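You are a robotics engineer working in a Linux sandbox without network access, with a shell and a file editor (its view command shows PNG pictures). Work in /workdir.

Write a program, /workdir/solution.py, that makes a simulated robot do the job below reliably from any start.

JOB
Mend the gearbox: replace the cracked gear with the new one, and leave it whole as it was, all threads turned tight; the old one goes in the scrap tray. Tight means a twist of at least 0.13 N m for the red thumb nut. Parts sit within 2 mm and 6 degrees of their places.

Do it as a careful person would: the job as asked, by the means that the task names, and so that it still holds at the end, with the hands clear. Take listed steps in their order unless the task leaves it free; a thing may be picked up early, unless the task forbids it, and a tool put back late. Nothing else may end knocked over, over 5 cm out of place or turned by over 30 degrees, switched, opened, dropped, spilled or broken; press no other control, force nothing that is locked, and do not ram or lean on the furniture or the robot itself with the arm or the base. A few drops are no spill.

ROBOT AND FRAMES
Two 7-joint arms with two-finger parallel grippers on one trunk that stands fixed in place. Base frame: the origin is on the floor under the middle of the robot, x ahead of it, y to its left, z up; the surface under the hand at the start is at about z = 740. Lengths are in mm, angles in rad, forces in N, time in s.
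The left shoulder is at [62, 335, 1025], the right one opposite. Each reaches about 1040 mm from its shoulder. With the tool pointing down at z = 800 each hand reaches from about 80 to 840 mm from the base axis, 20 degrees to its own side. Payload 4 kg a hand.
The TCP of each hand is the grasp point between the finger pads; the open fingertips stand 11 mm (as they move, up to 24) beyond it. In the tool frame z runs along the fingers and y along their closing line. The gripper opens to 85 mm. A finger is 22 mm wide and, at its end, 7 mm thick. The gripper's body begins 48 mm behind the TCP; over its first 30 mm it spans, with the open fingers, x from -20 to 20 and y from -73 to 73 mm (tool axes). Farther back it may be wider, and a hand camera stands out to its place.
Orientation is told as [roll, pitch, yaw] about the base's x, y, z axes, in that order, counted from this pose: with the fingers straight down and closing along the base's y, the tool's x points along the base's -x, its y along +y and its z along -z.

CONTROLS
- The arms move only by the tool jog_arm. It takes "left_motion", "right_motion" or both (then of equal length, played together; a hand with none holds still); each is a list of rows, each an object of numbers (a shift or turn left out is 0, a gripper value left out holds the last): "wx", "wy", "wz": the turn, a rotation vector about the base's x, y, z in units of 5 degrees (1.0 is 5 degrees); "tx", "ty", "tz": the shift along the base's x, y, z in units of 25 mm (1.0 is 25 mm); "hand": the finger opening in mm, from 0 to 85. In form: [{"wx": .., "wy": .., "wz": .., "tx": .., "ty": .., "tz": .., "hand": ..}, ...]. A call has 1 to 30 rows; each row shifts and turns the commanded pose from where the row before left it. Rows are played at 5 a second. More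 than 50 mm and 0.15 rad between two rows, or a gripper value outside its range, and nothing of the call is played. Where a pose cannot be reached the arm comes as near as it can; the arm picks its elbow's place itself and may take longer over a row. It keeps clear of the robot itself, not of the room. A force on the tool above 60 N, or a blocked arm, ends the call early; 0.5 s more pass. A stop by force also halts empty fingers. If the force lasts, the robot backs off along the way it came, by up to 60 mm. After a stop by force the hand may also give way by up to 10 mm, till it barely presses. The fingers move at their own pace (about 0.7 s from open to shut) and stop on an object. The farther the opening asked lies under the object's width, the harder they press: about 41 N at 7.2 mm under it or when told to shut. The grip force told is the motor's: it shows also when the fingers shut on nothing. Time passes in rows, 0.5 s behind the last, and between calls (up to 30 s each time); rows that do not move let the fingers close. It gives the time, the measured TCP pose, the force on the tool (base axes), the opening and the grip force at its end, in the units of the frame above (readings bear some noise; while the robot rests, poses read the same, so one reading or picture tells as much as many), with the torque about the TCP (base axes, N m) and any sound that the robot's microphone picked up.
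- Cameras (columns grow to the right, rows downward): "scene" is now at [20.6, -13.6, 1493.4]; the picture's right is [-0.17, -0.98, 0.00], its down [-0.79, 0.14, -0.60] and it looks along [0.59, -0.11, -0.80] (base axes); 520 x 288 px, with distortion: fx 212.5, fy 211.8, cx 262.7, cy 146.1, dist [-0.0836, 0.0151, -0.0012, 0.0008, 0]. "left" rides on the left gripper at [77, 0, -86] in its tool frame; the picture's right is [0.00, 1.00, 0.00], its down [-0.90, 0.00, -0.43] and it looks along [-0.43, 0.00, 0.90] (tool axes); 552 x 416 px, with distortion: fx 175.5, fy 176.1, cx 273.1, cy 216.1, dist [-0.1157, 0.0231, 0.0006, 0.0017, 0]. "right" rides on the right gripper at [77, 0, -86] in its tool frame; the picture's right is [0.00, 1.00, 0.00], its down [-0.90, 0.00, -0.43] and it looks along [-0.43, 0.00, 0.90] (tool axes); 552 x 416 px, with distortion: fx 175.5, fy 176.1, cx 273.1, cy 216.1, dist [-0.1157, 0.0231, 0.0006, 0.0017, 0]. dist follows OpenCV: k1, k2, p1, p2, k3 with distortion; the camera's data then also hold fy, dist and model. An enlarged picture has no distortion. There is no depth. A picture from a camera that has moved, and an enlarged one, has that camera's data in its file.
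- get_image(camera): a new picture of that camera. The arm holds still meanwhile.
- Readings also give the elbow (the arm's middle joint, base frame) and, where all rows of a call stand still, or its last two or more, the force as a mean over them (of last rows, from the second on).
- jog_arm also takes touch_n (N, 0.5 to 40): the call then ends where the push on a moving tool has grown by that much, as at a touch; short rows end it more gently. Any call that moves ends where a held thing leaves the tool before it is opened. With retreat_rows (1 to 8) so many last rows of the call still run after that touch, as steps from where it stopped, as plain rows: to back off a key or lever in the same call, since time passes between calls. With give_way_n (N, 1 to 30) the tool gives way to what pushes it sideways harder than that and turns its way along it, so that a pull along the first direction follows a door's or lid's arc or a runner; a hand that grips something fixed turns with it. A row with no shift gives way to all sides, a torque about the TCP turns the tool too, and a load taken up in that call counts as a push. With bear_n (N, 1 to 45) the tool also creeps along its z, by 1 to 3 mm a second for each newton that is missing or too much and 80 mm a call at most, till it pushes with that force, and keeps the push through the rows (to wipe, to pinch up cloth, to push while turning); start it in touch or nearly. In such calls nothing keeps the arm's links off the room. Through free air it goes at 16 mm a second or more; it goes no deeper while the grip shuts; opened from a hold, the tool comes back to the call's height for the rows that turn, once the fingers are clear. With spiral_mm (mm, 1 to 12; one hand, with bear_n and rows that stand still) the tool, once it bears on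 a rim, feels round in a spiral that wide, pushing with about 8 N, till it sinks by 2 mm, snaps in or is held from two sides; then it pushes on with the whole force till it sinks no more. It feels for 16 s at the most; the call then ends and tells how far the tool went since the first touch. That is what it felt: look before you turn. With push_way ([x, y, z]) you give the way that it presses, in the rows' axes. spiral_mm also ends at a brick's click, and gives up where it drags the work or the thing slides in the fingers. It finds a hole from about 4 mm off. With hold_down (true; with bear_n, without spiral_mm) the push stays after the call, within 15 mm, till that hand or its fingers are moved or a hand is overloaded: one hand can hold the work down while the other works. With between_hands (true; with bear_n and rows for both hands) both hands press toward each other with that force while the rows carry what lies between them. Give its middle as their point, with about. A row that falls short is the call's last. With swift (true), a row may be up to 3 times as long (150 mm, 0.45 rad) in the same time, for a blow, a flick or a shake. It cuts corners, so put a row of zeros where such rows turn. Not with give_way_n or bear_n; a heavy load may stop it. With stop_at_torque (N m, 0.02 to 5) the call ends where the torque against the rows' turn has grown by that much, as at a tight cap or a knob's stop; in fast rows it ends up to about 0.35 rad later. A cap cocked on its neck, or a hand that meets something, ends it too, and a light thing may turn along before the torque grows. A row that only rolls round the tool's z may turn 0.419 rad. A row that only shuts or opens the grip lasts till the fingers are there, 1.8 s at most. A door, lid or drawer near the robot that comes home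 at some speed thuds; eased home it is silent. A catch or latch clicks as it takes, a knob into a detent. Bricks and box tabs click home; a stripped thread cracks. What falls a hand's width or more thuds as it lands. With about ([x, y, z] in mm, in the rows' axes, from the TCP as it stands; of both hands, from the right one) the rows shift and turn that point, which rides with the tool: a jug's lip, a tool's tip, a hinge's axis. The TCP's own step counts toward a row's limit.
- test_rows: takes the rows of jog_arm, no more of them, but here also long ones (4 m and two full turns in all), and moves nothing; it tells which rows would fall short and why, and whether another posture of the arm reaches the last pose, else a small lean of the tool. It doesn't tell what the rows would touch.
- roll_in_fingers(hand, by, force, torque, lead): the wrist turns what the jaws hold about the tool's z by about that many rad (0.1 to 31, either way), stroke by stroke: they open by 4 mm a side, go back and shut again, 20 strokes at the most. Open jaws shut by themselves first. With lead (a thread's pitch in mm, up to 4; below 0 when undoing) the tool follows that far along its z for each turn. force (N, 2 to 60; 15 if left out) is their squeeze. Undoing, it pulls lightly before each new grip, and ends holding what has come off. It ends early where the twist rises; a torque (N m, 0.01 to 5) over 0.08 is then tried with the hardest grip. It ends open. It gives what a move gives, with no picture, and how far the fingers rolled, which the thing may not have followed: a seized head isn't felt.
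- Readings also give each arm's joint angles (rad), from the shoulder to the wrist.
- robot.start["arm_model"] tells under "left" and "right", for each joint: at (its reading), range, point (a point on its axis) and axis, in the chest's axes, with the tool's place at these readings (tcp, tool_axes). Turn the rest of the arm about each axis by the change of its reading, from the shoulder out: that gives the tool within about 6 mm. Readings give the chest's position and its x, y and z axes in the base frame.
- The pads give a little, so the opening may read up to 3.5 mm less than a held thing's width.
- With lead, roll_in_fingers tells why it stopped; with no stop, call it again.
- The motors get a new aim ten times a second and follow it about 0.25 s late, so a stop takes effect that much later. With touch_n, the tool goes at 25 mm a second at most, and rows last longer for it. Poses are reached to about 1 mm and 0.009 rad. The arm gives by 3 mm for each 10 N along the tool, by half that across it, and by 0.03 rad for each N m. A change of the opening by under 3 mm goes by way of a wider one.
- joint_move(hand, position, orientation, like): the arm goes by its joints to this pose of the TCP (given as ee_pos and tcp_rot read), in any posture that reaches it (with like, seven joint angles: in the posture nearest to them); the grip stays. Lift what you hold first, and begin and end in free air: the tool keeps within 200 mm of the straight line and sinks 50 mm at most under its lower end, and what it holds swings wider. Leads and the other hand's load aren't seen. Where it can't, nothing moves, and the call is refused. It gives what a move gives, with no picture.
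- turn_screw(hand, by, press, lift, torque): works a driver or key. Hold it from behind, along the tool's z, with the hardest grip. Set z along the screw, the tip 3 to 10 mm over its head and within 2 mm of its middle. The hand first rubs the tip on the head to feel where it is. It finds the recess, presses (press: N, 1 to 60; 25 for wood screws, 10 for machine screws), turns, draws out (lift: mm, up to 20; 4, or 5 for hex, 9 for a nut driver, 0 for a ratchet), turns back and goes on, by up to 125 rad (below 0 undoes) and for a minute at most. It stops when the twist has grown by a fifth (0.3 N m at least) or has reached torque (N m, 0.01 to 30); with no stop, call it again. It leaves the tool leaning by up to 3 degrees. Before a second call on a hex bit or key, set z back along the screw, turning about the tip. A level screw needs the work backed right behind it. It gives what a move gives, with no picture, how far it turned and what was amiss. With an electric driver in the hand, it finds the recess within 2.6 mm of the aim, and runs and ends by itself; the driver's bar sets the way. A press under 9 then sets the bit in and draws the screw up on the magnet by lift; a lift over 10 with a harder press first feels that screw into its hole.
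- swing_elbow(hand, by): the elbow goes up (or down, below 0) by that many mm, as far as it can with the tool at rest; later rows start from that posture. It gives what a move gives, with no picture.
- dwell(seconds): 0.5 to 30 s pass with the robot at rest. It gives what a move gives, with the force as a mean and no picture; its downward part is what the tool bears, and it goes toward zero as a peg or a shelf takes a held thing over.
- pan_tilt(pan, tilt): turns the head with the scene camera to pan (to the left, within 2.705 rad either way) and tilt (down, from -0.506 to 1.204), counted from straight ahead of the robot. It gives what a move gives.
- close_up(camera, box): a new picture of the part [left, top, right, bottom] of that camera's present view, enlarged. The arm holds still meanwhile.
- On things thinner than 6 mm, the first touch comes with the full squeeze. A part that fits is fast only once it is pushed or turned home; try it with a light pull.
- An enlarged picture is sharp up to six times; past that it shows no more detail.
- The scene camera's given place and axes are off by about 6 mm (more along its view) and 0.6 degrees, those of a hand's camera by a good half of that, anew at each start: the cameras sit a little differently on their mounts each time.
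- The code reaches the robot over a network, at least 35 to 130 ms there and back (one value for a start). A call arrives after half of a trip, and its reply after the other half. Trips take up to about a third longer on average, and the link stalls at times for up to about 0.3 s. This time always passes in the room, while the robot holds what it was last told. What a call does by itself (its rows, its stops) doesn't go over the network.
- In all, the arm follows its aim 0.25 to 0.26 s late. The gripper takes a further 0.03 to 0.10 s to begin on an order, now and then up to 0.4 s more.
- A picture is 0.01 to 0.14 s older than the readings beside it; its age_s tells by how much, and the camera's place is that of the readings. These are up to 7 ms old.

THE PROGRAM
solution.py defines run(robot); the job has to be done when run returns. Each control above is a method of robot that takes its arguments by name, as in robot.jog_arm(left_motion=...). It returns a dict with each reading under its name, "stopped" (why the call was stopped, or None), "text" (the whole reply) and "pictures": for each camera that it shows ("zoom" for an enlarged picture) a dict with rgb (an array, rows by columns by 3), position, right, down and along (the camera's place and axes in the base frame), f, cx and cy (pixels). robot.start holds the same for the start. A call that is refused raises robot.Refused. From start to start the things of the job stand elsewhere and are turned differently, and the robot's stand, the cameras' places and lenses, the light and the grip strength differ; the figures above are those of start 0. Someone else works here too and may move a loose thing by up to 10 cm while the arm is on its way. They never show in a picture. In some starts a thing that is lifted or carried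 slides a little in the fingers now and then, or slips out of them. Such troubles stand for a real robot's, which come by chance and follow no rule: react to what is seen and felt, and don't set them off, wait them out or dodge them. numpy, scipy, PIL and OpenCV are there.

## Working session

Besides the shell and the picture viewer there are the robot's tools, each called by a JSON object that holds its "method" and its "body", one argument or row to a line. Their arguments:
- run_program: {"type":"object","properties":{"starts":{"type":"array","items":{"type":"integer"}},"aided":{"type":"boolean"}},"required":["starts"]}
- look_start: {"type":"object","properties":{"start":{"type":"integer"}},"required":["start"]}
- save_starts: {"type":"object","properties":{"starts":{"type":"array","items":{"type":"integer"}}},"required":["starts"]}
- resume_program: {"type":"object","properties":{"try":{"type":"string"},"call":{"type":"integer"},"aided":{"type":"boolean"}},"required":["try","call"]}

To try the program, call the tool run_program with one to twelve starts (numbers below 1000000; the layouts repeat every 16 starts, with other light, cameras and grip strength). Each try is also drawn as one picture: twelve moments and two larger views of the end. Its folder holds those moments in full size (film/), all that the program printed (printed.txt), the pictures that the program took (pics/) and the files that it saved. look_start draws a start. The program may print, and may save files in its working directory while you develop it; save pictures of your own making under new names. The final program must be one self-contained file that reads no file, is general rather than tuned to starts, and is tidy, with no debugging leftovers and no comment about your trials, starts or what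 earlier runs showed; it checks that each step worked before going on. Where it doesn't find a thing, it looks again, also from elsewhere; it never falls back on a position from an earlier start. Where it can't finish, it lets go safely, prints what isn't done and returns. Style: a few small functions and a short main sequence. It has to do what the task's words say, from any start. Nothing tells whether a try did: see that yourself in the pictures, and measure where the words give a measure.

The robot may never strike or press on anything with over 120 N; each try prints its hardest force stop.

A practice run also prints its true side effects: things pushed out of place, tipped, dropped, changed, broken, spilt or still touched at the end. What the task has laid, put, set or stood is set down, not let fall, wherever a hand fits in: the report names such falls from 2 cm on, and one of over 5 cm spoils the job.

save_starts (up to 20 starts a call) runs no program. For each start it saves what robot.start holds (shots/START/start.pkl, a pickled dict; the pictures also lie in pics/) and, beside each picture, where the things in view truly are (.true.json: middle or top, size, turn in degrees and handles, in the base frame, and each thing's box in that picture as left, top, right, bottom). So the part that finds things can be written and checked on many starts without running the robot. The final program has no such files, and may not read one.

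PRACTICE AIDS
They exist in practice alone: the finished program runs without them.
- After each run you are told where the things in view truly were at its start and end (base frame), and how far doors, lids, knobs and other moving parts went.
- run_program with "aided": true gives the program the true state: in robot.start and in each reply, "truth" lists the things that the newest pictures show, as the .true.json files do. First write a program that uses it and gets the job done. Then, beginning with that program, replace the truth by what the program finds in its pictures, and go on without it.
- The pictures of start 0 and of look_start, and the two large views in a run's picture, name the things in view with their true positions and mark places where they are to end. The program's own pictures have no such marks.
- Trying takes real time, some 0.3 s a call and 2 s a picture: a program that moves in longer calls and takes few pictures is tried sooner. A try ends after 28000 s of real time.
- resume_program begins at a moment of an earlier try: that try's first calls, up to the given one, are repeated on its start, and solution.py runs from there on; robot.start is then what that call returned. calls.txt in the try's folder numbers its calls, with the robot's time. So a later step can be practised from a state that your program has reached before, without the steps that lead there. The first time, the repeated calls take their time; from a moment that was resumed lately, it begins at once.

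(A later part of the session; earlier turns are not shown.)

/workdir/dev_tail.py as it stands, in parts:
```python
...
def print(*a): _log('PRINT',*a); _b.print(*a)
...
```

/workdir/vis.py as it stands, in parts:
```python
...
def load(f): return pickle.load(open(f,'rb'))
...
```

```bash
cd /workdir && ls runs/012_start16 | head -100; grep -n "screw_on" runs/012_start16/log.txt | cut -c1-330 | head -150
```

```text
001_g-find_gearbox-survey.pkl
002_g-find_gearbox-survey.pkl
003_g-find_gearbox-survey.pkl
004_g-find_gearbox-calibrate-look.pkl
005_g-find_gearbox-calibrate-look.pkl
006_g-find_gearbox-calibrate-look.pkl
007_g-find_gearbox-calibrate-look.pkl
008_g-find_gearbox-calibrate-look.pkl
009_g-find_gearbox-calibrate-look.pkl
010_g-find_gearbox-calibrate-look.pkl
011_g-find_gearbox-calibrate-look.pkl
012_g-find_gearbox-calibrate-look.pkl
013_g-find_gearbox-nut_top-look.pkl
014_g-find_gearbox-nut_top-look.pkl
015_scrap_cracked-locate-g-close_in-sight-look.pkl
016_scrap_cracked-locate-g-close_in-sight-look.pkl
017_scrap_cracked-locate-g-close_in-sight-look.pkl
018_put_on_new-grasp-locate-g-close_in-sight-look.pkl
019_put_on_new-g-sits_true-look.pkl
020_put_on_green-grasp-locate-g-close_in-sight-look.pkl
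021_put_on_green-g-sits_true-look.pkl
022_put_on_sleeve-grasp-locate-g-close_in-sight-look.pkl
023_put_on_sleeve-g-sits_true-look.pkl
024_put_on_bar-grasp-locate-g-close_in-sight_bar-look.pkl
025_put_on_bar-g-sits_true-look.pkl
026_put_on_thumb-grasp-locate-g-close_in-sight-look.pkl
027_put_on_thumb-g-sits_true-look.pkl
028_put_on_thumb-grasp-locate-g-close_in-sight-look.pkl
029_put_on_thumb-g-sits_true-look.pkl
030_put_on_thumb-g-sits_true-look.pkl
calls.txt
film
film.png
log.txt
pics
printed.txt
solution.py
331:306 put_on:thumb>screw_on>settle>go 613.7 [584.2, -161.8, 870.5] [0.003, 0.0, 2.948] F [1.2, 0.7, 0.1] w 18.5 38.9 j7 -0.702 el [346, -300, 1330] 
332:307 put_on:thumb>screw_on>settle>go 614.8 [584.0, -161.9, 870.1] [0.007, -0.002, 2.948] F [-0.7, 0.0, 1.2] w 18.5 38.7 j7 -0.703 el [349, -296, 1330] 
333:308 put_on:thumb>screw_on>lower>go 616.4 [584.1, -162.0, 861.2] [-0.002, -0.002, 2.947] F [-0.2, 0.9, 0.1] w 18.5 38.4 j7 -0.7 el [352, -301, 1328] ["stopped in row 5 (right hand): touch lies on the row's lin"]
334:309 put_on:thumb>screw_on 619.0 [583.8, -161.8, 860.9] [-0.005, 0.005, 0.547] F [-4.2, -2.4, -1.6] w 17.7 38.5 j7 -2.171 el [298, -34, 1205] 
335:310 put_on:thumb>screw_on>regrip 622.1 [585.0, -161.6, 861.5] [0.0, 0.005, 2.96] F [0.4, 0.3, 0.1] w 29.3 0.0 j7 -0.702 el [351, -305, 1326] 
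336:311 put_on:thumb>screw_on 625.5 [584.5, -161.8, 860.9] [-0.007, -0.003, 0.554] F [-0.8, 0.0, -0.4] w 18.0 38.6 j7 -2.162 el [298, -37, 1206] 
337:312 put_on:thumb>screw_on>regrip 628.4 [583.9, -162.7, 860.4] [-0.001, -0.005, 2.951] F [-0.3, -0.1, 0.5] w 29.3 0.0 j7 -0.696 el [350, -302, 1327] 
338:313 put_on:thumb>screw_on 631.8 [583.7, -162.1, 860.3] [-0.005, -0.002, 0.541] F [-0.5, -3.2, -0.1] w 18.4 39.0 j7 -2.171 el [297, -34, 1205] 
339:314 put_on:thumb>screw_on>regrip 634.6 [584.9, -161.6, 861.0] [-0.007, 0.002, 2.956] F [1.1, 0.9, -0.7] w 29.4 0.1 j7 -0.7 el [348, -301, 1326] 
340:315 put_on:thumb>screw_on 637.7 [584.8, -161.4, 859.7] [-0.001, -0.008, 0.555] F [3.3, -1.0, -0.7] w 18.7 38.5 j7 -2.154 el [299, -36, 1210] 
341:316 put_on:thumb>screw_on>regrip 640.5 [583.7, -162.4, 860.7] [-0.002, 0.003, 2.953] F [0.0, -0.5, -0.5] w 29.2 0.0 j7 -0.709 el [350, -307, 1330] 
342:317 put_on:thumb>screw_on 642.8 [583.8, -162.0, 858.9] [-0.005, -0.011, 2.177] F [0.7, 0.5, -0.7] w 18.4 39.2 j7 -1.126 el [323, -218, 1334] ['stopped in row 5 (right hand): the torque grew by the amount asked; the commanded pose is now the measured one']
343:318 put_on:thumb>screw_on>regrip 644.3 [583.9, -161.7, 858.8] [-0.006, -0.012, 2.958] F [-0.9, 0.2, -0.7] w 29.5 0.1 j7 -0.7 el [356, -307, 1324] 
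344:319 put_on:thumb>screw_on 648.2 [583.6, -162.0, 860.4] [-0.004, -0.005, 0.553] F [-0.8, -0.5, 2.7] w 18.1 38.4 j7 -2.162 el [298, -33, 1214] 
345:320 put_on:thumb>screw_on>regrip 650.9 [583.8, -162.1, 860.6] [-0.003, -0.002, 2.953] F [-0.8, -0.5, -0.4] w 29.1 0.1 j7 -0.714 el [351, -306, 1326] 
346:321 put_on:thumb>screw_on 654.2 [583.7, -162.2, 858.1] [-0.002, -0.005, 0.541] F [-1.9, -2.5, 0.1] w 18.3 39.2 j7 -2.173 el [298, -36, 1214] 
347:322 put_on:thumb>screw_on>regrip 656.9 [584.4, -162.0, 858.9] [-0.002, -0.002, 2.96] F [-0.6, -0.4, 0.0] w 29.2 0.0 j7 -0.71 el [355, -303, 1325] 
348:323 put_on:thumb>screw_on 660.0 [583.8, -161.9, 858.3] [0.0, -0.007, 0.553] F [0.4, -2.7, -0.1] w 18.6 38.9 j7 -2.159 el [296, -38, 1211] 
349:324 put_on:thumb>screw_on>regrip 662.9 [584.1, -161.9, 858.0] [0.002, -0.005, 2.96] F [0.5, -0.9, -0.2] w 29.2 0.1 j7 -0.712 el [355, -305, 1324] 
350:325 put_on:thumb>screw_on 666.0 [583.7, -162.1, 858.9] [-0.005, -0.003, 0.552] F [-1.2, -0.8, -1.1] w 18.6 38.9 j7 -2.169 el [297, -38, 1212] 
351:326 put_on:thumb>screw_on>regrip 668.6 [584.3, -161.9, 858.2] [0.0, 0.002, 2.96] F [-0.7, 0.0, 0.1] w 29.4 0.1 j7 -0.717 el [354, -305, 1326] 
352:327 put_on:thumb>screw_on 672.6 [584.0, -162.2, 858.5] [0.0, -0.005, 0.55] F [0.4, -2.2, -0.1] w 18.3 38.3 j7 -2.166 el [296, -40, 1214] 
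353:328 put_on:thumb>screw_on>regrip 675.3 [584.5, -162.1, 858.9] [-0.002, 0.002, 2.96] F [0.9, 1.0, -0.2] w 29.4 0.0 j7 -0.716 el [355, -306, 1328] 
354:329 put_on:thumb>screw_on 677.5 [583.6, -161.9, 857.5] [-0.002, -0.005, 2.428] F [-0.1, -1.3, 0.8] w 18.4 38.9 j7 -1.012 el [333, -246, 1330] ['stopped in row 4 (right hand): the torque grew by the amount asked; the commanded pose is now the measured one']
355:330 put_on:thumb>screw_on>regrip 679.0 [583.5, -162.0, 857.3] [0.002, -0.005, 2.957] F [0.0, 0.5, 0.7] w 29.3 0.1 j7 -0.723 el [351, -309, 1325] 
356:331 put_on:thumb>screw_on 682.2 [583.8, -162.1, 857.0] [0.0, -0.007, 0.548] F [-0.6, -3.0, 0.3] w 19.0 39.3 j7 -2.169 el [297, -36, 1213] 
357:332 put_on:thumb>screw_on>regrip 684.9 [584.5, -162.2, 858.0] [-0.003, -0.002, 2.957] F [-1.2, -0.2, 0.0] w 29.0 0.0 j7 -0.724 el [354, -308, 1324] 
358:333 put_on:thumb>screw_on 688.0 [584.3, -161.7, 856.3] [-0.002, -0.004, 0.546] F [0.1, -2.5, 0.3] w 18.9 38.8 j7 -2.178 el [302, -39, 1213] 
359:334 put_on:thumb>screw_on>regrip 690.7 [583.7, -161.4, 857.8] [-0.003, -0.002, 2.962] F [-0.3, 0.0, 1.5] w 29.7 0.0 j7 -0.723 el [353, -310, 1327] 
360:335 put_on:thumb>screw_on 693.8 [583.8, -162.2, 855.9] [0.002, -0.003, 0.552] F [-0.7, -3.2, 0.8] w 18.6 39.0 j7 -2.169 el [299, -40, 1214] 
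361:336 put_on:thumb>screw_on>regrip 696.5 [584.5, -162.1, 856.9] [0.0, -0.002, 2.955] F [-0.4, -0.1, 0.6] w 29.4 0.0 j7 -0.73 el [355, -311, 1321] 
362:337 put_on:thumb>screw_on 699.8 [584.4, -161.8, 855.3] [0.002, -0.002, 0.551] F [-1.5, -3.3, 0.1] w 17.9 38.9 j7 -2.171 el [299, -38, 1214] 
363:338 put_on:thumb>screw_on>regrip 702.5 [584.2, -162.1, 856.4] [-0.002, 0.0, 2.953] F [0.0, 0.0, 0.8] w 28.7 0.0 j7 -0.737 el [357, -310, 1324] 
364:339 put_on:thumb>screw_on 705.8 [584.1, -161.8, 855.1] [0.0, -0.003, 0.552] F [1.5, -2.6, -0.1] w 17.9 39.0 j7 -2.171 el [298, -40, 1214] 
365:340 put_on:thumb>screw_on>regrip 708.5 [583.8, -162.2, 855.1] [0.002, 0.0, 2.953] F [1.0, -0.6, -0.9] w 28.9 0.0 j7 -0.742 el [356, -311, 1325] 
366:341 put_on:thumb>screw_on 711.8 [583.7, -162.0, 855.5] [-0.002, -0.002, 0.543] F [-0.5, -3.7, -0.2] w 18.3 38.5 j7 -2.183 el [297, -39, 1210] 
367:342 put_on:thumb>screw_on>regrip 715.7 [584.8, -162.0, 856.7] [0.002, 0.0, 2.962] F [0.4, 0.2, 0.0] w 29.2 0.0 j7 -0.731 el [353, -309, 1322] 
368:343 put_on:thumb>screw_on 716.9 [583.8, -161.9, 855.5] [0.003, 0.0, 2.96] F [-0.6, 0.6, -0.2] w 18.8 38.5 j7 -0.735 el [353, -309, 1322] ['stopped in row 2 (right hand): the torque grew by the amount asked; the commanded pose is now the measured one']
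369:344 put_on:thumb>screw_on>regrip 718.6 [583.5, -162.0, 855.9] [0.003, -0.002, 1.993] F [-0.2, 0.5, -0.2] w 29.1 0.0 j7 -1.253 el [317, -192, 1330] 
370:345 put_on:thumb>screw_on 719.8 [584.1, -162.0, 855.8] [0.005, -0.001, 1.998] F [-0.3, 0.5, 0.6] w 18.7 38.3 j7 -1.251 el [317, -192, 1330] 
371:346 put_on:thumb>screw_on 733.6 [583.9, -162.0, 855.3] [-0.001, -0.004, 0.496] F [0.1, -0.06, -0.14] w 28.2 0.1 j7 -2.536 el [305, -135, 1310] ['fingers rolled: 1.257', 'strokes: 3', 'stopped: the twist at the wrist rose to the torque asked for']
389:361 put_on:thumb>screw_on>settle>go 763.1 [585.1, 41.7, 870.1] [-0.003, -0.005, 2.946] F [-0.2, 0.4, -0.4] w 18.3 39.2 j7 -1.21 el [422, -226, 1208] 
390:362 put_on:thumb>screw_on>settle>go 764.2 [584.4, 42.1, 869.5] [0.006, 0.003, 2.955] F [-0.3, 0.1, 0.5] w 18.3 38.9 j7 -1.208 el [422, -227, 1209] 
391:363 put_on:thumb>screw_on>settle>go 765.3 [583.7, 42.1, 870.2] [-0.004, 0.005, 2.946] F [0.0, -0.3, 0.1] w 18.3 38.6 j7 -1.22 el [424, -227, 1208] 
392:364 put_on:thumb>screw_on>settle>go 766.4 [584.8, 42.0, 869.9] [-0.004, -0.005, 2.955] F [-1.5, -0.2, 0.0] w 18.3 38.6 j7 -1.201 el [428, -227, 1208] 
393:365 put_on:thumb>screw_on>lower>go 768.0 [584.4, 41.9, 862.0] [0.005, -0.003, 2.955] F [-0.3, -0.4, 0.8] w 17.9 39.2 j7 -1.204 el [422, -225, 1207] ["stopped in row 5 (right hand): touch lies on the row's lin"]
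394:366 put_on:thumb>screw_on 770.6 [583.9, 41.7, 861.7] [0.0, -0.002, 0.55] F [-1.7, -2.4, -0.1] w 17.9 38.8 j7 -2.899 el [296, -57, 1243] 
395:367 put_on:thumb>screw_on>regrip 773.5 [584.3, 41.8, 862.3] [0.005, -0.002, 2.953] F [0.6, -0.3, -0.1] w 28.9 0.1 j7 -1.21 el [426, -226, 1206] 
396:368 put_on:thumb>screw_on 776.9 [584.0, 41.7, 861.5] [0.002, 0.003, 0.55] F [-2.3, -1.3, 0.9] w 18.6 38.7 j7 -2.899 el [294, -55, 1240] 
397:369 put_on:thumb>screw_on>regrip 779.7 [584.2, 41.8, 861.6] [0.004, 0.0, 2.957] F [-0.8, 0.0, -0.5] w 28.8 0.0 j7 -1.206 el [424, -227, 1204] 
398:370 put_on:thumb>screw_on 783.2 [584.0, 41.7, 859.3] [0.005, 0.002, 0.55] F [-3.0, -3.4, -0.3] w 18.5 38.5 j7 -2.889 el [293, -55, 1236] 
399:371 put_on:thumb>screw_on>regrip 786.9 [585.4, 42.1, 861.7] [0.0, 0.002, 2.956] F [0.1, 0.4, -0.6] w 29.4 0.1 j7 -1.206 el [427, -226, 1208] 
400:372 put_on:thumb>screw_on 790.1 [584.1, 42.2, 859.6] [-0.004, -0.005, 0.545] F [-2.6, -2.9, -0.5] w 18.4 39.5 j7 -2.896 el [291, -55, 1245] 
401:373 put_on:thumb>screw_on>regrip 792.9 [584.0, 42.3, 860.6] [0.004, 0.0, 2.962] F [0.4, 0.0, 0.3] w 29.2 0.1 j7 -1.201 el [427, -224, 1205] 
402:374 put_on:thumb>screw_on 796.7 [584.1, 42.1, 859.4] [0.002, -0.002, 0.553] F [-0.4, -2.1, 0.9] w 18.6 38.5 j7 -2.883 el [293, -52, 1243] 
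403:375 put_on:thumb>screw_on>regrip 799.5 [584.5, 42.0, 860.3] [0.002, 0.0, 2.958] F [-1.0, -1.0, -0.7] w 29.3 0.1 j7 -1.203 el [423, -226, 1206] 
404:376 put_on:thumb>screw_on 802.7 [583.9, 41.8, 860.2] [-0.002, -0.003, 0.555] F [-2.1, -4.0, 0.4] w 18.4 38.6 j7 -2.885 el [291, -51, 1241] 
405:377 put_on:thumb>screw_on>regrip 805.5 [583.9, 43.0, 860.8] [-0.003, -0.002, 2.953] F [0.0, 0.2, 0.0] w 29.2 0.0 j7 -1.213 el [426, -226, 1207] 
406:378 put_on:thumb>screw_on 808.9 [583.3, 41.6, 858.7] [0.004, 0.0, 0.537] F [-3.3, -2.6, 0.5] w 18.5 38.7 j7 -2.897 el [292, -52, 1239] 
407:379 put_on:thumb>screw_on>regrip 812.3 [585.1, 41.7, 858.9] [0.0, -0.005, 2.964] F [-0.2, -0.1, 0.3] w 29.5 0.1 j7 -1.192 el [426, -223, 1204] 
408:380 put_on:thumb>screw_on 815.5 [584.2, 42.1, 859.3] [-0.002, 0.0, 0.562] F [-0.1, -1.6, 0.3] w 18.1 39.1 j7 -2.88 el [291, -50, 1237] 
409:381 put_on:thumb>screw_on>regrip 818.5 [583.9, 41.9, 858.6] [0.002, -0.002, 2.951] F [0.0, -0.3, -0.6] w 29.0 0.0 j7 -1.208 el [424, -224, 1206] 
410:382 put_on:thumb>screw_on 821.9 [583.0, 41.4, 859.9] [0.0, 0.005, 0.546] F [-3.5, -3.7, 0.5] w 18.4 39.5 j7 -2.894 el [291, -52, 1236] 
411:383 put_on:thumb>screw_on>regrip 825.3 [585.0, 41.9, 859.4] [0.0, 0.0, 2.953] F [-0.1, -0.2, -0.3] w 29.3 0.1 j7 -1.204 el [424, -226, 1208] 
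412:384 put_on:thumb>screw_on 828.5 [583.6, 41.6, 858.4] [-0.002, 0.005, 0.543] F [-3.2, -2.9, 0.6] w 18.5 38.9 j7 -2.899 el [295, -52, 1240] 
413:385 put_on:thumb>screw_on>regrip 831.7 [585.0, 41.3, 859.3] [0.0, 0.005, 2.966] F [0.2, 0.7, -1.1] w 29.1 0.0 j7 -1.201 el [426, -226, 1206] 
414:386 put_on:thumb>screw_on 834.9 [583.8, 41.8, 858.0] [0.0, -0.002, 0.555] F [-1.5, -3.9, 0.6] w 18.4 38.8 j7 -2.882 el [292, -54, 1240] 
415:387 put_on:thumb>screw_on>regrip 837.7 [584.8, 42.1, 857.8] [0.0, -0.002, 2.962] F [-0.6, -0.3, 0.0] w 29.0 0.0 j7 -1.197 el [425, -228, 1206] 
416:388 put_on:thumb>screw_on 840.9 [584.0, 42.1, 857.7] [-0.002, 0.0, 0.55] F [-0.3, -3.2, -0.6] w 18.4 38.7 j7 -2.889 el [292, -51, 1238] 
417:389 put_on:thumb>screw_on>regrip 843.8 [584.2, 42.7, 857.7] [0.0, -0.002, 2.957] F [0.9, -0.1, -0.2] w 29.2 0.0 j7 -1.201 el [426, -225, 1210] 
418:390 put_on:thumb>screw_on 847.4 [583.9, 41.9, 857.6] [0.002, 0.002, 0.548] F [-1.0, -2.2, 0.7] w 18.6 38.7 j7 -2.887 el [296, -51, 1237] 
419:391 put_on:thumb>screw_on>regrip 850.2 [584.8, 41.9, 857.7] [-0.002, 0.002, 2.962] F [0.0, 0.5, -0.1] w 29.3 0.0 j7 -1.201 el [426, -229, 1210] 
420:392 put_on:thumb>screw_on 852.6 [584.0, 41.6, 857.5] [-0.002, -0.002, 1.674] F [0.3, -1.4, 0.4] w 18.3 38.3 j7 -2.115 el [347, -145, 1267] ['stopped in row 7 (right hand): the torque grew by the amount asked; the commanded pose is now the measured one']
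421:393 put_on:thumb>screw_on>regrip 853.9 [584.4, 40.6, 857.8] [-0.005, -0.007, 2.004] F [0.4, 0.1, -0.6] w 29.3 0.1 j7 -1.89 el [372, -173, 1261] 
422:394 put_on:thumb>screw_on 855.3 [583.8, 42.6, 857.2] [0.002, -0.002, 2.0] F [-0.3, 1.3, 1.2] w 19.8 38.5 j7 -1.895 el [371, -168, 1260] 
423:395 put_on:thumb>screw_on 869.5 [584.1, 42.0, 857.1] [0.005, 0.003, 1.054] F [-0.14, 0.03, -0.04] w 29.7 0.1 j7 -2.674 el [341, -132, 1266] ['fingers rolled: 2.007', 'strokes: 2']
424:396 put_on:thumb>screw_on 890.6 [584.2, 42.4, 857.1] [0.002, 0.003, 1.159] F [0.21, 0.18, -0.03] w 28.3 0.1 j7 -2.522 el [333, -115, 1265] ['fingers rolled: 2.007', 'strokes: 2']
425:397 put_on:thumb>screw_on 911.7 [584.0, 41.8, 856.8] [0.003, -0.002, 1.262] F [0.01, -0.26, -0.02] w 29.6 0.1 j7 -2.386 el [327, -109, 1262] ['fingers rolled: 2.007', 'strokes: 2']
490:460 put_on:thumb>screw_on>settle>go 1057.3 [584.5, 42.1, 869.6] [0.002, -0.005, 2.943] F [0.6, 0.0, 0.5] w 18.4 38.9 j7 -1.026 el [384, -189, 1252] 
491:461 put_on:thumb>screw_on>settle>go 1058.3 [584.0, 42.3, 870.5] [0.0, 0.002, 2.951] F [0.2, 0.0, 0.3] w 18.4 38.8 j7 -1.025 el [383, -185, 1255] 
492:462 put_on:thumb>screw_on>settle>go 1059.4 [585.2, 41.8, 870.2] [0.002, 0.002, 2.951] F [-0.2, 0.4, -0.1] w 18.4 39.2 j7 -1.021 el [385, -189, 1252] 
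493:463 put_on:thumb>screw_on>settle>go 1060.4 [584.0, 42.1, 870.1] [0.0, 0.002, 2.951] F [-0.4, 0.6, 0.6] w 18.4 38.7 j7 -1.025 el [386, -186, 1254] 
494:464 put_on:thumb>screw_on>lower>go 1062.0 [584.0, 42.1, 861.7] [0.002, 0.002, 2.951] F [1.3, -0.5, -1.0] w 18.4 38.9 j7 -1.026 el [383, -187, 1251] ["stopped in row 5 (right hand): touch lies on the row's lin"]
495:465 put_on:thumb>screw_on 1064.6 [583.7, 42.1, 861.5] [-0.005, -0.002, 0.555] F [0.3, -1.6, -3.2] w 17.7 39.2 j7 -2.731 el [272, -7, 1189] 
496:466 put_on:thumb>screw_on>regrip 1067.5 [584.2, 41.5, 862.3] [0.0, 0.0, 2.946] F [-0.1, -0.9, -0.3] w 29.4 0.0 j7 -1.028 el [384, -188, 1254] 
497:467 put_on:thumb>screw_on 1070.7 [583.5, 42.0, 861.1] [-0.002, 0.002, 0.537] F [-4.6, -3.9, -0.3] w 17.9 38.4 j7 -2.749 el [276, -6, 1187] 
498:468 put_on:thumb>screw_on>regrip 1074.5 [585.0, 41.6, 861.5] [0.002, 0.0, 2.96] F [0.1, 0.0, 1.0] w 29.1 0.1 j7 -1.021 el [382, -188, 1250] 
499:469 put_on:thumb>screw_on 1075.7 [583.3, 42.1, 860.0] [-0.003, 0.0, 2.958] F [-0.1, -0.3, 0.8] w 18.5 38.7 j7 -1.023 el [383, -190, 1254] ['stopped in row 2 (right hand): the torque grew by the amount asked; the commanded pose is now the measured one']
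500:470 put_on:thumb>screw_on>regrip 1076.9 [583.3, 42.1, 860.1] [-0.003, 0.0, 2.95] F [-0.2, -0.3, 0.0] w 29.5 0.1 j7 -1.031 el [383, -190, 1254] 
501:471 put_on:thumb>screw_on 1080.3 [583.5, 41.9, 860.5] [-0.005, 0.0, 0.543] F [-1.3, -3.9, 0.3] w 18.5 38.7 j7 -2.744 el [271, -7, 1188] 
502:472 put_on:thumb>screw_on>regrip 1083.2 [584.4, 41.4, 860.9] [0.004, 0.002, 2.958] F [-0.7, 0.6, 0.3] w 29.4 0.2 j7 -1.025 el [385, -186, 1250] 
503:473 put_on:thumb>screw_on 1087.0 [584.2, 42.1, 859.2] [-0.002, 0.0, 0.551] F [-0.1, -2.9, -0.5] w 18.3 38.5 j7 -2.737 el [276, -8, 1188] 
504:474 put_on:thumb>screw_on>regrip 1090.0 [585.1, 42.7, 860.3] [-0.002, 0.0, 2.96] F [0.1, 0.4, -0.5] w 29.3 0.0 j7 -1.021 el [386, -187, 1251] 
505:475 put_on:thumb>screw_on 1093.2 [584.6, 42.1, 859.3] [-0.002, -0.007, 0.55] F [2.6, -0.6, -0.6] w 18.1 39.2 j7 -2.733 el [269, -6, 1192] 
506:476 put_on:thumb>screw_on>regrip 1096.2 [583.8, 42.6, 860.5] [0.0, -0.003, 2.958] F [-0.1, -0.6, -0.7] w 29.2 0.0 j7 -1.023 el [385, -190, 1247] 
507:477 put_on:thumb>screw_on 1099.6 [584.0, 42.2, 859.8] [-0.003, -0.001, 0.555] F [-0.8, -1.4, 0.0] w 18.3 38.7 j7 -2.733 el [272, -5, 1189] 
508:478 put_on:thumb>screw_on>regrip 1102.6 [584.8, 41.6, 860.6] [0.002, -0.002, 2.951] F [-0.3, -0.2, 0.6] w 29.1 0.1 j7 -1.031 el [387, -191, 1250] 
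509:479 put_on:thumb>screw_on 1105.8 [584.0, 42.1, 857.9] [-0.002, -0.003, 0.553] F [-0.2, -1.4, -0.5] w 18.4 38.8 j7 -2.733 el [276, -6, 1191] 
510:480 put_on:thumb>screw_on>regrip 1108.8 [583.6, 42.1, 859.3] [-0.002, 0.003, 2.953] F [0.0, 0.9, 0.7] w 29.0 0.1 j7 -1.04 el [390, -191, 1251] 
511:481 put_on:thumb>screw_on 1113.5 [583.8, 42.0, 858.1] [0.002, 0.002, 0.541] F [-2.7, -2.9, -0.9] w 18.4 38.7 j7 -2.745 el [276, -7, 1191] 
512:482 put_on:thumb>screw_on>regrip 1117.1 [585.5, 42.3, 858.4] [0.0, -0.004, 2.957] F [-0.5, -0.1, 1.0] w 29.4 0.2 j7 -1.023 el [389, -186, 1247] 
513:483 put_on:thumb>screw_on 1120.5 [583.9, 41.9, 859.0] [0.0, -0.002, 0.559] F [-0.5, -1.6, -0.2] w 18.5 38.6 j7 -2.73 el [275, -6, 1192] 
514:484 put_on:thumb>screw_on>regrip 1123.3 [583.6, 41.5, 859.4] [0.002, 0.004, 2.955] F [-0.3, -0.7, -1.1] w 29.2 0.1 j7 -1.037 el [388, -189, 1250] 
515:485 put_on:thumb>screw_on 1126.6 [583.6, 41.9, 857.7] [-0.002, 0.0, 0.544] F [-2.4, -3.7, 0.5] w 18.5 38.9 j7 -2.74 el [273, -8, 1189] 
516:486 put_on:thumb>screw_on>regrip 1129.4 [584.7, 41.8, 858.2] [0.0, 0.005, 2.962] F [-0.5, -0.3, -0.2] w 29.2 0.2 j7 -1.031 el [386, -190, 1251] 
517:487 put_on:thumb>screw_on 1132.9 [583.2, 41.7, 857.7] [0.0, -0.002, 0.546] F [-4.9, -2.7, 1.5] w 18.5 38.7 j7 -2.738 el [272, -5, 1192] 
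518:488 put_on:thumb>screw_on>regrip 1136.2 [585.2, 41.9, 858.0] [-0.002, -0.005, 2.962] F [-0.6, 0.2, -0.7] w 29.2 0.1 j7 -1.019 el [387, -191, 1247] 
519:489 put_on:thumb>screw_on 1139.4 [583.8, 41.9, 856.3] [-0.002, -0.002, 0.558] F [-0.4, -2.0, 0.6] w 18.6 38.1 j7 -2.726 el [272, -7, 1187] 
520:490 put_on:thumb>screw_on>regrip 1142.5 [583.9, 42.7, 856.8] [0.0, -0.002, 2.951] F [-0.2, -0.4, 0.1] w 29.2 0.0 j7 -1.037 el [389, -188, 1248] 
521:491 put_on:thumb>screw_on 1145.8 [584.1, 42.2, 856.8] [0.0, 0.002, 0.546] F [0.9, -1.7, 0.7] w 18.4 39.0 j7 -2.742 el [274, -7, 1186] 
522:492 put_on:thumb>screw_on>regrip 1148.8 [584.1, 42.2, 857.6] [-0.002, 0.005, 2.959] F [0.0, 0.6, 0.0] w 29.2 0.1 j7 -1.035 el [386, -189, 1248] 
523:493 put_on:thumb>screw_on 1152.6 [583.5, 41.8, 856.8] [0.002, 0.003, 0.556] F [-2.9, -1.2, 0.5] w 18.6 38.3 j7 -2.733 el [276, -8, 1190] 
524:494 put_on:thumb>screw_on>regrip 1155.4 [585.2, 42.2, 857.3] [0.002, -0.004, 2.95] F [-0.5, 1.2, -0.1] w 29.0 0.0 j7 -1.035 el [388, -190, 1248] 
525:495 put_on:thumb>screw_on 1159.6 [584.1, 42.2, 855.2] [0.0, 0.0, 0.546] F [2.3, -0.8, -1.8] w 18.2 38.7 j7 -2.742 el [275, -6, 1188] 
526:496 put_on:thumb>screw_on>regrip 1163.2 [584.4, 42.6, 855.1] [0.0, -0.002, 2.953] F [-0.3, -0.7, 0.6] w 29.3 0.0 j7 -1.038 el [386, -188, 1249] 
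527:497 put_on:thumb>screw_on 1167.2 [584.3, 42.3, 855.3] [-0.002, 0.0, 0.552] F [2.3, 2.1, -1.1] w 18.6 38.6 j7 -2.738 el [271, -8, 1189] 
528:498 put_on:thumb>screw_on>regrip 1170.7 [584.0, 42.7, 855.5] [0.002, -0.002, 2.949] F [0.3, 0.4, 0.1] w 29.5 0.1 j7 -1.042 el [389, -189, 1247] 
529:499 put_on:thumb>screw_on 1174.2 [583.9, 42.1, 857.3] [-0.003, 0.002, 0.55] F [1.0, -0.3, 0.0] w 19.5 38.6 j7 -2.742 el [274, -6, 1191] 
530:500 put_on:thumb>screw_on>regrip 1177.2 [583.9, 41.0, 856.7] [-0.005, 0.004, 2.95] F [-0.6, 0.4, 0.5] w 29.1 0.0 j7 -1.045 el [390, -191, 1250] 
531:501 put_on:thumb>screw_on 1181.0 [584.7, 42.4, 856.7] [0.002, -0.002, 0.553] F [-0.4, 0.0, 1.1] w 19.5 38.7 j7 -2.74 el [276, -12, 1190] 
532:502 put_on:thumb>screw_on>regrip 1183.8 [585.0, 41.9, 856.5] [0.002, 0.0, 2.949] F [-1.3, 0.3, 0.0] w 29.2 0.0 j7 -1.042 el [388, -189, 1245] 
533:503 put_on:thumb>screw_on 1187.2 [585.1, 42.7, 854.6] [0.0, -0.005, 0.557] F [0.7, 1.5, 0.4] w 19.0 38.6 j7 -2.733 el [274, -11, 1187] 
534:504 put_on:thumb>screw_on>regrip 1190.1 [584.3, 42.6, 855.6] [0.0, 0.002, 2.943] F [0.7, 0.0, 0.4] w 28.8 0.2 j7 -1.054 el [388, -190, 1249] 
535:505 put_on:thumb>screw_on 1193.3 [584.2, 42.2, 856.7] [-0.002, 0.0, 0.55] F [-0.5, -1.8, 1.0] w 19.1 38.4 j7 -2.742 el [276, -7, 1189] 
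536:506 put_on:thumb>screw_on>regrip 1196.1 [584.0, 42.2, 855.9] [-0.002, -0.002, 2.946] F [0.1, 0.8, -0.2] w 29.3 0.0 j7 -1.052 el [392, -193, 1246] 
537:507 put_on:thumb>screw_on 1199.5 [585.1, 42.4, 856.8] [0.006, -0.002, 0.546] F [0.7, 1.3, 1.6] w 19.3 38.9 j7 -2.745 el [275, -8, 1193] 
538:508 put_on:thumb>screw_on>regrip 1202.4 [585.4, 41.6, 856.5] [0.003, -0.002, 2.953] F [0.3, -0.4, -0.1] w 29.1 0.1 j7 -1.04 el [389, -189, 1244] 
539:509 put_on:thumb>screw_on 1206.0 [584.0, 41.9, 854.8] [0.002, 0.0, 0.55] F [-0.2, -1.5, -0.6] w 19.2 38.4 j7 -2.74 el [278, -9, 1192] 
540:510 put_on:thumb>screw_on>regrip 1208.8 [584.8, 41.9, 856.4] [0.0, 0.002, 2.948] F [0.5, 0.1, 0.1] w 28.6 0.0 j7 -1.049 el [390, -194, 1246] 
541:511 put_on:thumb>screw_on 1213.1 [584.1, 42.0, 854.8] [0.0, -0.002, 0.551] F [0.6, -1.3, -4.2] w 18.9 39.1 j7 -2.74 el [274, -8, 1192] 
542:512 put_on:thumb>screw_on>regrip 1216.5 [583.8, 42.3, 857.3] [-0.002, 0.003, 2.941] F [-0.6, 0.4, -0.6] w 28.8 0.1 j7 -1.063 el [390, -192, 1245] 
543:513 put_on:thumb>screw_on 1220.1 [584.2, 42.6, 854.7] [0.0, -0.004, 1.164] F [-2.1, -0.6, 0.0] w 19.3 38.9 j7 -2.267 el [289, -52, 1239] ['stopped in row 8 (right hand): the torque grew by the amount asked; the commanded pose is now the measured one']
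544:514 put_on:thumb>screw_on>regrip 1222.5 [584.1, 43.3, 853.9] [0.002, -0.002, 2.01] F [-0.9, -0.5, 0.3] w 28.8 0.1 j7 -1.674 el [332, -118, 1264] 
545:515 put_on:thumb>screw_on 1223.9 [584.0, 42.2, 854.7] [0.002, -0.002, 2.012] F [0.8, 0.8, 0.4] w 19.1 38.9 j7 -1.67 el [334, -118, 1264] 
546:516 put_on:thumb>screw_on 1234.8 [584.0, 42.3, 854.7] [0.002, -0.005, 2.024] F [-0.08, -0.16, 0.17] w 28.8 0.0 j7 -1.656 el [334, -118, 1264] ['fingers rolled: 0.017', 'strokes: 2', 'stopped: the twist at the wrist rose to the torque asked for']
```

```bash
cd /workdir && cat runs/012_start16/printed.txt | head -40; head -20 runs/012_start16/calls.txt; sed -n 424,492p runs/012_start16/log.txt | cut -c1-260 | awk 'NR<12 || NR>55'; cat exp_full.py | sed -n 1,200p
```

```text
the thumb nut does not get tight
The gearbox is mended and the cracked gear lies in the scrap tray.
1 6.0 s jog_arm
2 7.4 s jog_arm
3 12.1 s joint_move
4 13.9 s jog_arm
5 14.1 s get_image
6 16.1 s jog_arm
7 16.3 s get_image
8 19.3 s jog_arm
9 19.4 s get_image
10 21.8 s jog_arm
11 21.9 s close_up
12 23.6 s jog_arm
13 23.8 s close_up
14 25.7 s jog_arm
15 25.8 s close_up
16 28.3 s jog_arm
17 28.4 s close_up
18 30.3 s jog_arm
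19 30.4 s close_up
20 32.7 s jog_arm
396 put_on:thumb>screw_on 890.6 [584.2, 42.4, 857.1] [0.002, 0.003, 1.159] F [0.21, 0.18, -0.03] w 28.3 0.1 j7 -2.522 el [333, -115, 1265] ['fingers rolled: 2.007', 'strokes: 2']
397 put_on:thumb>screw_on 911.7 [584.0, 41.8, 856.8] [0.003, -0.002, 1.262] F [0.01, -0.26, -0.02] w 29.6 0.1 j7 -2.386 el [327, -109, 1262] ['fingers rolled: 2.007', 'strokes: 2']
PRINT the thumb nut does not get tight
398 free_hand>grip 913.1 [584.0, 41.8, 856.8] [0.003, -0.002, 1.262] F [0.09, -0.33, 0.2] w 41.8 0.1 j7 -2.384 el [327, -109, 1262] 
399 free_hand>rise>go 914.6 [584.2, 41.8, 890.5] [0.003, -0.002, 1.262] F [-0.1, 0.1, -0.3] w 41.8 0.0 j7 -2.391 el [323, -116, 1272] 
400 put_on:thumb>grasp>go 915.9 [584.7, 41.6, 889.9] [-0.004, 0.0, 1.571] F [0.4, 0.2, -0.5] w 41.8 0.1 j7 -2.187 el [338, -141, 1275] 
401 put_on:thumb>grasp>grip 917.3 [584.8, 42.4, 889.6] [-0.002, 0.002, 1.571] F [0.23, -0.14, -0.1] w 32.5 0.0 j7 -2.187 el [339, -140, 1276] 
402 put_on:thumb>grasp>lower>go 919.5 [584.2, 41.0, 855.8] [-0.002, 0.002, 1.571] F [0.6, -0.9, 0.2] w 32.5 0.0 j7 -2.185 el [342, -136, 1267] 
403 put_on:thumb>grasp>settle>go 920.6 [584.7, 42.5, 856.4] [-0.004, 0.002, 1.571] F [0.9, 0.3, -0.6] w 32.5 0.0 j7 -2.187 el [344, -134, 1265] 
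404 put_on:thumb>grasp>settle>go 921.6 [584.8, 41.5, 856.3] [0.005, -0.002, 1.571] F [0.0, -0.3, 0.3] w 32.5 0.0 j7 -2.182 el [344, -137, 1263] 
405 put_on:thumb>grasp>settle>go 922.7 [584.0, 41.8, 856.4] [-0.002, 0.002, 1.562] F [0.3, 0.1, 0.1] w 32.5 0.1 j7 -2.194 el [344, -133, 1267] 
450 put_on:thumb>grasp>unscrew 1035.7 [583.1, 42.2, 861.4] [0.003, -0.009, 2.955] F [-3.9, 0.4, 0.3] w 18.0 39.1 j7 -1.058 el [394, -192, 1246] 
451 put_on:thumb>grasp>unscrew>regrip 1039.1 [584.7, 42.3, 860.2] [0.0, 0.0, 0.534] F [0.3, -0.5, -0.7] w 29.4 0.1 j7 -2.775 el [278, -14, 1199] 
452 put_on:thumb>grasp>unscrew 1042.7 [583.3, 42.0, 862.5] [0.0, -0.002, 2.943] F [-2.34, 0.73, -4.56] w 18.3 39.1 j7 -1.066 el [394, -191, 1247] 
453 put_on:thumb>grasp>unscrew 1043.5 [583.3, 42.0, 862.5] [-0.002, 0.0, 2.943] F [-4.2, -1.0, -0.3] w 18.3 38.9 j7 -1.068 el [394, -191, 1247] 
454 put_on:thumb>grasp>unscrew>regrip 1046.3 [584.8, 43.0, 862.5] [0.002, -0.002, 0.539] F [0.1, 0.2, 0.0] w 29.3 0.1 j7 -2.765 el [278, -14, 1198] 
455 put_on:thumb>grasp>unscrew 1050.2 [584.5, 41.4, 864.9] [0.0, 0.003, 2.944] F [0.14, -0.23, 0.09] w 18.4 38.8 j7 -1.045 el [387, -191, 1253] 
456 put_on:thumb>grasp>unscrew>go 1051.7 [584.5, 41.8, 873.2] [0.0, 0.003, 2.944] F [0.3, 0.4, -0.1] w 18.4 38.6 j7 -1.042 el [384, -191, 1252] 
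457 put_on:thumb>grasp>rise>go 1052.9 [584.0, 41.9, 890.6] [-0.002, 0.003, 2.944] F [-0.7, -0.2, -0.7] w 18.4 39.0 j7 -1.033 el [379, -192, 1260] 
458 put_on:thumb>go 1054.9 [585.2, 41.3, 889.9] [0.0, 0.002, 1.574] F [-0.2, 0.4, 0.0] w 18.4 38.6 j7 -1.998 el [309, -92, 1266] 
459 PIC 030_put_on_thumb-g-sits_true-look.pkl [244, 227, 301, 275]
  # sits_true ('thumb nut', True)
460 put_on:thumb>screw_on>settle>go 1057.3 [584.5, 42.1, 869.6] [0.002, -0.005, 2.943] F [0.6, 0.0, 0.5] w 18.4 38.9 j7 -1.026 el [384, -189, 1252] 
461 put_on:thumb>screw_on>settle>go 1058.3 [584.0, 42.3, 870.5] [0.0, 0.002, 2.951] F [0.2, 0.0, 0.3] w 18.4 38.8 j7 -1.025 el [383, -185, 1255] 
462 put_on:thumb>screw_on>settle>go 1059.4 [585.2, 41.8, 870.2] [0.002, 0.002, 2.951] F [-0.2, 0.4, -0.1] w 18.4 39.2 j7 -1.021 el [385, -189, 1252] 
import numpy as np, pickle
from scipy.spatial.transform import Rotation as Rot
Y=np.pi/2
LOG=open('log.txt','w',buffering=1)
import builtins
def print(*a): builtins.print(*a,file=LOG)
def orient(yaw,tilt=0): return Rot.from_euler('ZY',[yaw,tilt])
def row(d=(0,0,0),w=(0,0,0)):
    return {k:float(v) for k,v in zip(['tx','ty','tz','wx','wy','wz'],[*np.divide(d,25),*np.degrees(w)/5]) if v}
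class Arm:
    def __init__(s,robot,h='right'):
        s.robot=robot; s.h=h; s.r=robot.start; s.yaw=0.; s.tilt=0.; s.n=0
        e=s.r[h+'_tcp_rot']; s.yaw=e[2]
        if s.r['t']>0:
            j=s.r[h+'_joint angles'][6]
            s.yaw=e[2]+2*np.pi*round((j+3-e[2])/2/np.pi)
    @property
    def p(s): return np.array(s.r[s.h+'_ee_pos'])
    @property
    def F(s): return np.array(s.r.get(s.h+'_mean force',s.r[s.h+'_contact_force']))
    @property
    def w(s): return s.r[s.h+'_grip_width']
    def show(s,tag=''):
        r=s.r;h=s.h
        known=('ee_pos','tcp_rot','contact_force','mean force','moment','grip_width','finger_force','joint angles','elbow','chest','head pan','t:','joints allow')
        extra=[l[:150] for l in r['text'].split('\n') if not any(k in l[:32] for k in known)]
        print(tag,r['t'],r[h+'_ee_pos'],r[h+'_tcp_rot'],'F',s.F.round(1),'M',r[h+'_moment'],'w',r[h+'_grip_width'],r[h+'_finger_force'],'j7',r[h+'_joint angles'][6],'el',np.round(r[h+'_elbow']).astype(int),extra or '')
    def jog(s,rows,tag='',**k):
        s.r=s.robot.jog_arm(**{s.h+'_motion':rows},**k); s.show(tag)
        if s.r['stopped'] and any('wz' in r for r in rows):
            y=Rot.from_euler('xyz',s.r[s.h+'_tcp_rot']).as_euler('ZYX')[0]
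            j=s.r[s.h+'_joint angles'][6]
            s.yaw=y+2*np.pi*round((j+3-y)/2/np.pi)
        return s.r
    def go(s,p,yaw=None,tilt=0.,hand=None,step=40,tag='go',**k):
        yaw=s.yaw if yaw is None else yaw
        d=np.array(p,float)-s.p
        m=Rot.from_euler('xyz',s.r[s.h+'_tcp_rot'])
        fix=(orient(s.yaw,s.tilt)*m.inv()).as_rotvec()
        if np.linalg.norm(fix)>.02: s.jog([row(w=fix/3)]*3,'level')
        n=int(max(1,np.ceil(np.linalg.norm(d)/step),np.ceil(np.hypot(yaw-s.yaw,tilt-s.tilt)/.145)))
        R=[orient(s.yaw+(yaw-s.yaw)*i/n,s.tilt+(tilt-s.tilt)*i/n) for i in range(n+1)]
        rows=[row(d/n,(b*a.inv()).as_rotvec().round(9)) for a,b in zip(R,R[1:])]
        if hand is not None: rows[0]['hand']=float(hand)
        s.yaw,s.tilt=yaw,tilt
        if not k: rows+=[{}]
        for i in range(0,len(rows),30): s.jog(rows[i:i+30],tag,**k)
    def fine(s,p,**k):
        s.go(p,**k)
        for i in range(3):
            if np.abs(s.p-p).max()<.35: break
            s.go(p,tag='fine')
    def spin(s,by,step=.41):
        n=int(np.ceil(abs(by)/step)); s.yaw+=by
        return [row(w=(0,0,by/n)) for i in range(n)]
    def grip(s,w): return s.jog([{'hand':float(w)},{},{}],'grip')
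    def roll(s,**k):
        s.r=s.robot.roll_in_fingers(hand=s.h,**k); s.show('roll %s'%k); return s.r
    def zoom(s,tag,box=(200,200,346,330)):
        r=s.robot.close_up(camera=s.h,box=list(box)) if box else s.robot.get_image(camera=s.h)
        s.n+=1
        pickle.dump(dict(pic=list(r['pictures'].values())[0],truth=r.get('truth'),r={k:v for k,v in s.r.items() if k not in('pictures','truth')}),open('%03d_%s.pkl'%(s.n,tag),'wb'))
        return r
def truth(r,name=''):
    return [(t['centre'],t.get('yaw'),t.get('tilt')) for t in r.get('truth',[]) if name in t['name'] and 'centre' in t]
def down(a,z,n=3): a.go([*a.p[:2],z],step=3,tag='down',touch_n=n)
def up(a,z): a.go([*a.p[:2],z],step=15,tag='up')
def T(a,tag,name,box=(200,200,346,330)):
    t=truth(a.zoom(name+'_'+tag,box),name); print('   T',tag,name,t); return t
TOP=(215,75,331,190); MID=(200,160,346,290)
def top(a,xy,name,z=860):
    a.go([xy[0]+77*np.cos(a.yaw),xy[1]+77*np.sin(a.yaw),z]); return T(a,'top',name,TOP)
def park(a,xy,z,w,name):
    a.go([*xy,890],Y); T(a,'carry',name)
    a.go([*xy,z+8]); down(a,z-3); a.grip(w+14); T(a,'set',name); up(a,z+50); T(a,'over',name,MID); up(a,890)
def pick(a,xy,z,w,name,yaw=Y):
    a.go([*xy,890],yaw,hand=w+14); T(a,'high',name,MID)
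    a.fine([*xy,z]); T(a,'around',name); a.grip(0); T(a,'held',name); up(a,890); T(a,'lifted',name); assert abs(a.w-w)<4 and not a.r['stopped']

def undo(a,xy):
    a.go([*xy,900],Y,hand=30); a.jog(a.spin(.4-a.yaw))
    a.fine([*xy,856])
    for i in range(24):
        a.jog([row((*(xy-a.p[:2])*.8,0)),{'hand':0.}]+a.spin(2.4)+[row((0,0,4.)),{},{}],'undo')
        if a.F[2]>-2: break
        a.jog([row((0,0,-3.62)),{'hand':29.}]+a.spin(-2.4),'back')
    up(a,890); T(a,'off','nut'); a.jog(a.spin(Y-a.yaw))
    assert a.w>15
def fit(a,xy,z,w,name,entry):
    a.go([*a.p[:2],890],Y); a.go([*xy,890]); a.fine([*xy,entry+4]); T(a,'aim',name)
    down(a,z-3,4); T(a,'in',name)
    if a.p[2]>entry-4 and a.p[2]>z+2:
        a.jog([{}]*3,'spiral',bear_n=6,spiral_mm=3); T(a,'spiral',name)
        down(a,z-3,4)
    for k in (1,-1,1):
        if a.p[2]<z+1.5: break
        a.jog(a.spin(.3*k,.03),'mesh',bear_n=4); T(a,'mesh',name)
        down(a,z-3,4)
    assert a.p[2]<z+1.5
    a.grip(w+12); T(a,'fitted',name); up(a,890); T(a,'fitted_high',name,MID)
def screw(a,xy):
    a.go([*xy,890],Y); a.jog(a.spin(2.8-a.yaw)); a.fine([*xy,870]); T(a,'aim','nut')
    down(a,858,4); T(a,'in','nut')
    for i in range(24):
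        a.jog([row((*(xy-a.p[:2])*.8*(i>0),0)),{'hand':0.}]+a.spin(-2.4)+[{},{}],'screw',stop_at_torque=.08)
        if a.r['stopped']: break
        if i<2: T(a,'screw','nut')
        a.jog([{'hand':29.}]+a.spin(2.4)+[row((0,0,-.38))],'back')
    T(a,'snug','nut')
    a.jog([{},{},{}],'rest')
    a.jog(a.spin(-.5,.02),'tight',stop_at_torque=.1)
    a.jog([{},{},{}],'rest'); T(a,'tight','nut')
    a.grip(30); up(a,890); a.jog(a.spin(Y-a.yaw))
def run(robot):
    try: job(robot)
    except AssertionError: builtins.print('bail')
def job(robot):
    a=Arm(robot); L=Arm(robot,'left')
    c=np.array(truth(robot.start,'bridge')[0][0][:2])
    L.go([380,420,1120],0)
    a.r=L.r
    a.go([*(c+[-20,-100]),1090],Y/2); a.zoom('survey',None)
    a.go([*(c+[-60,-170]),1050],0); a.zoom('survey',None)
    a.go([*(c+[-60,120]),1050],0); a.zoom('survey',None)
    for yaw,tilt,off,z in ((.2,0,77,930),(.2,0,10,930),(Y,0,77,930),(Y,0,0,940),(Y,.35,0,940),(Y,-.35,20,940),(2.9,0,30,950)):
        a.go([c[0]+off*np.cos(yaw),c[1]+off*np.sin(yaw),z],yaw,tilt); a.zoom('cal',(113,20,433,290))
    P={}
    def parked(name,xy,z=860):
        t=top(a,c+xy,name,z); up(a,890)
        return np.array(min((x[0][:2] for x in t),key=lambda p:np.linalg.norm(p-c-xy),default=c+xy))
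    for y,xy in ((-102,(-105,130)),(102,(-105,190))):
        undo(a,c+[0,y]); park(a,c+xy,766,20,'nut'); P[y]=parked('nut',xy)
    pick(a,c,847.5,24,'bar'); park(a,c+(-190,150),765.5,24,'bar'); P['bar']=parked('bar',(-190,150),900)
    pick(a,c+(0,-4.2),830.5,12,'sleeve'); park(a,c+(-105,250),767.5,12,'sleeve'); P['sleeve']=parked('sleeve',(-105,250))
    pick(a,c+(0,-42.5),829.5,20,'green'); park(a,c+(-105,60),774.5,20,'green'); P['green']=parked('green',(-105,60))
    a.go([*(c+[-60,-170]),1050],0); r=a.zoom('survey',None)
    tray=truth(r,'tray')[0][0][:2]
    pick(a,c+(0,-4.2),818.5,28,'crack'); top(a,c,'crack',890); park(a,tray,777.5,28,'crack'); top(a,tray,'crack',890)
    a.go([*(c+[-60,-170]),1050],0); r=a.zoom('survey',None)
    new=truth(r,'new')[0][0][:2]
    new=top(a,new,'new',880)[0][0][:2]
    pick(a,new,773.5,28,'new',0.); fit(a,c+(0,-4.2),818.5,28,'new',861)
    pick(a,P['green'],774.5,20,'green'); fit(a,c+(0,-42.5),829.5,20,'green',863)
    pick(a,P['sleeve'],767.5,12,'sleeve'); fit(a,c+(0,-4.2),830.5,12,'sleeve',856)
    pick(a,P['bar'],765.5,24,'bar'); fit(a,c,847.5,24,'bar',864)
    for y in (-102,102):
        pick(a,P[y],766,20,'nut'); screw(a,c+[0,y])
    a.go([*(c+[-60,0]),950],0.2); a.zoom('end',(113,20,433,290))
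```

```bash
cd /workdir && grep "find_gearbox (" runs/012_start16/log.txt; python3 - <<'E'
import pickle
d=pickle.load(open('runs/011_start1/'+sorted(__import__('os').listdir('runs/011_start1'))[5],'rb'))
for t in d['truth']: print(t)
E
grep -h "tight\|screw " runs/011_start1/log.txt | cut -c1-250 | tail -50
```

```text
  # find_gearbox ([584.32, -59.96, 740.06], np.float64(1.5694), [-1.1599, -0.1266, 0.4082, -0.0001, 0.0074, -0.0047], [477.0, -209.0, 740.0], [607.0, -297.0, 740.0])
{'name': 'white gear', 'centre': [484.0, -76.0, 799.0], 'size': [55.0, 56.0, 45.0], 'yaw': -90.0, 'tilt': 0, 'foot_top_z': [777.0, 822.0]}
{'name': 'new gear', 'centre': [351.0, -194.0, 749.0], 'size': [55.0, 56.0, 18.0], 'yaw': 71.0, 'tilt': 0, 'foot_top_z': [740.0, 758.0]}
{'name': 'green gear', 'centre': [484.0, -152.0, 808.0], 'size': [55.0, 56.0, 27.0], 'yaw': -90.0, 'tilt': 0, 'foot_top_z': [795.0, 822.0]}
{'name': 'brass sleeve', 'centre': [484.0, -114.0, 812.0], 'size': [12.0, 12.0, 19.0], 'yaw': -90.0, 'tilt': 0, 'foot_top_z': [803.0, 822.0]}
{'name': 'bridge bar', 'centre': [484.0, -110.0, 826.0], 'size': [226.0, 24.0, 8.0], 'yaw': -90.0, 'tilt': 0, 'foot_top_z': [822.0, 830.0]}
{'name': 'red thumb nut', 'centre': [484.0, -8.0, 836.0], 'size': [20.0, 20.0, 12.0], 'yaw': -90.0, 'tilt': 0, 'foot_top_z': [830.0, 842.0]}
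{'name': 'red thumb nut', 'centre': [484.0, -212.0, 836.0], 'size': [20.0, 20.0, 12.0], 'yaw': -90.0, 'tilt': 0, 'foot_top_z': [830.0, 842.0]}
{'name': 'cracked gear', 'centre': [484.0, -114.0, 794.0], 'size': [55.0, 56.0, 18.0], 'yaw': -90.0, 'tilt': 0, 'foot_top_z': [785.0, 803.0]}
{'name': 'scrap tray', 'top': [433.0, -376.0, 744.0], 'size': [114.0, 114.0], 'yaw': -65.0}
{'name': 'motor pinion', 'centre': [484.0, -38.0, 781.0], 'moves': 'turns', 'axis': [0.0, 0.0, 1.0], 'pivot': [484.0, -38.0, 776.0], 'now': 0.0, 'shut_open': [0.0, 360.0]}
{'name': 'gearbox leaflet', 'centre': [724.0, -53.0, 873.0], 'size': [420.0, 193.0, 265.0], 'yaw': -70.0, 'tilt': 0, 'foot_top_z': [740.0, 1005.0]}
{'name': 'scrap tray', 'centre': [433.0, -376.0, 754.0], 'size': [120.0, 120.0, 28.0], 'yaw': -65.0, 'tilt': 0, 'foot_top_z': [740.0, 768.0]}
{'name': 'black plug', 'centre': [450.0, 407.0, 745.0], 'size': [11.0, 11.0, 60.0], 'yaw': -90.0, 'tilt': 90, 'foot_top_z': [740.0, 751.0]}
{'name': 'black lead', 'centre': [341.0, 362.0, 743.0], 'corners': [[299.0, 397.0, 742.0], [294.0, 328.0, 742.0], [420.0, 317.0, 745.0], [420.0, 407.0, 745.0]], 'top_z': 746.0}
{'name': 'blue plug', 'centre': [450.0, 477.0, 745.0], 'size': [11.0, 11.0, 60.0], 'yaw': -90.0, 'tilt': 90, 'foot_top_z': [740.0, 751.0]}
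{'name': 'blue lead', 'centre': [342.0, 522.0, 743.0], 'corners': [[293.0, 551.0, 742.0], [293.0, 488.0, 742.0], [420.0, 477.0, 745.0], [420.0, 567.0, 745.0]], 'top_z': 746.0}
```

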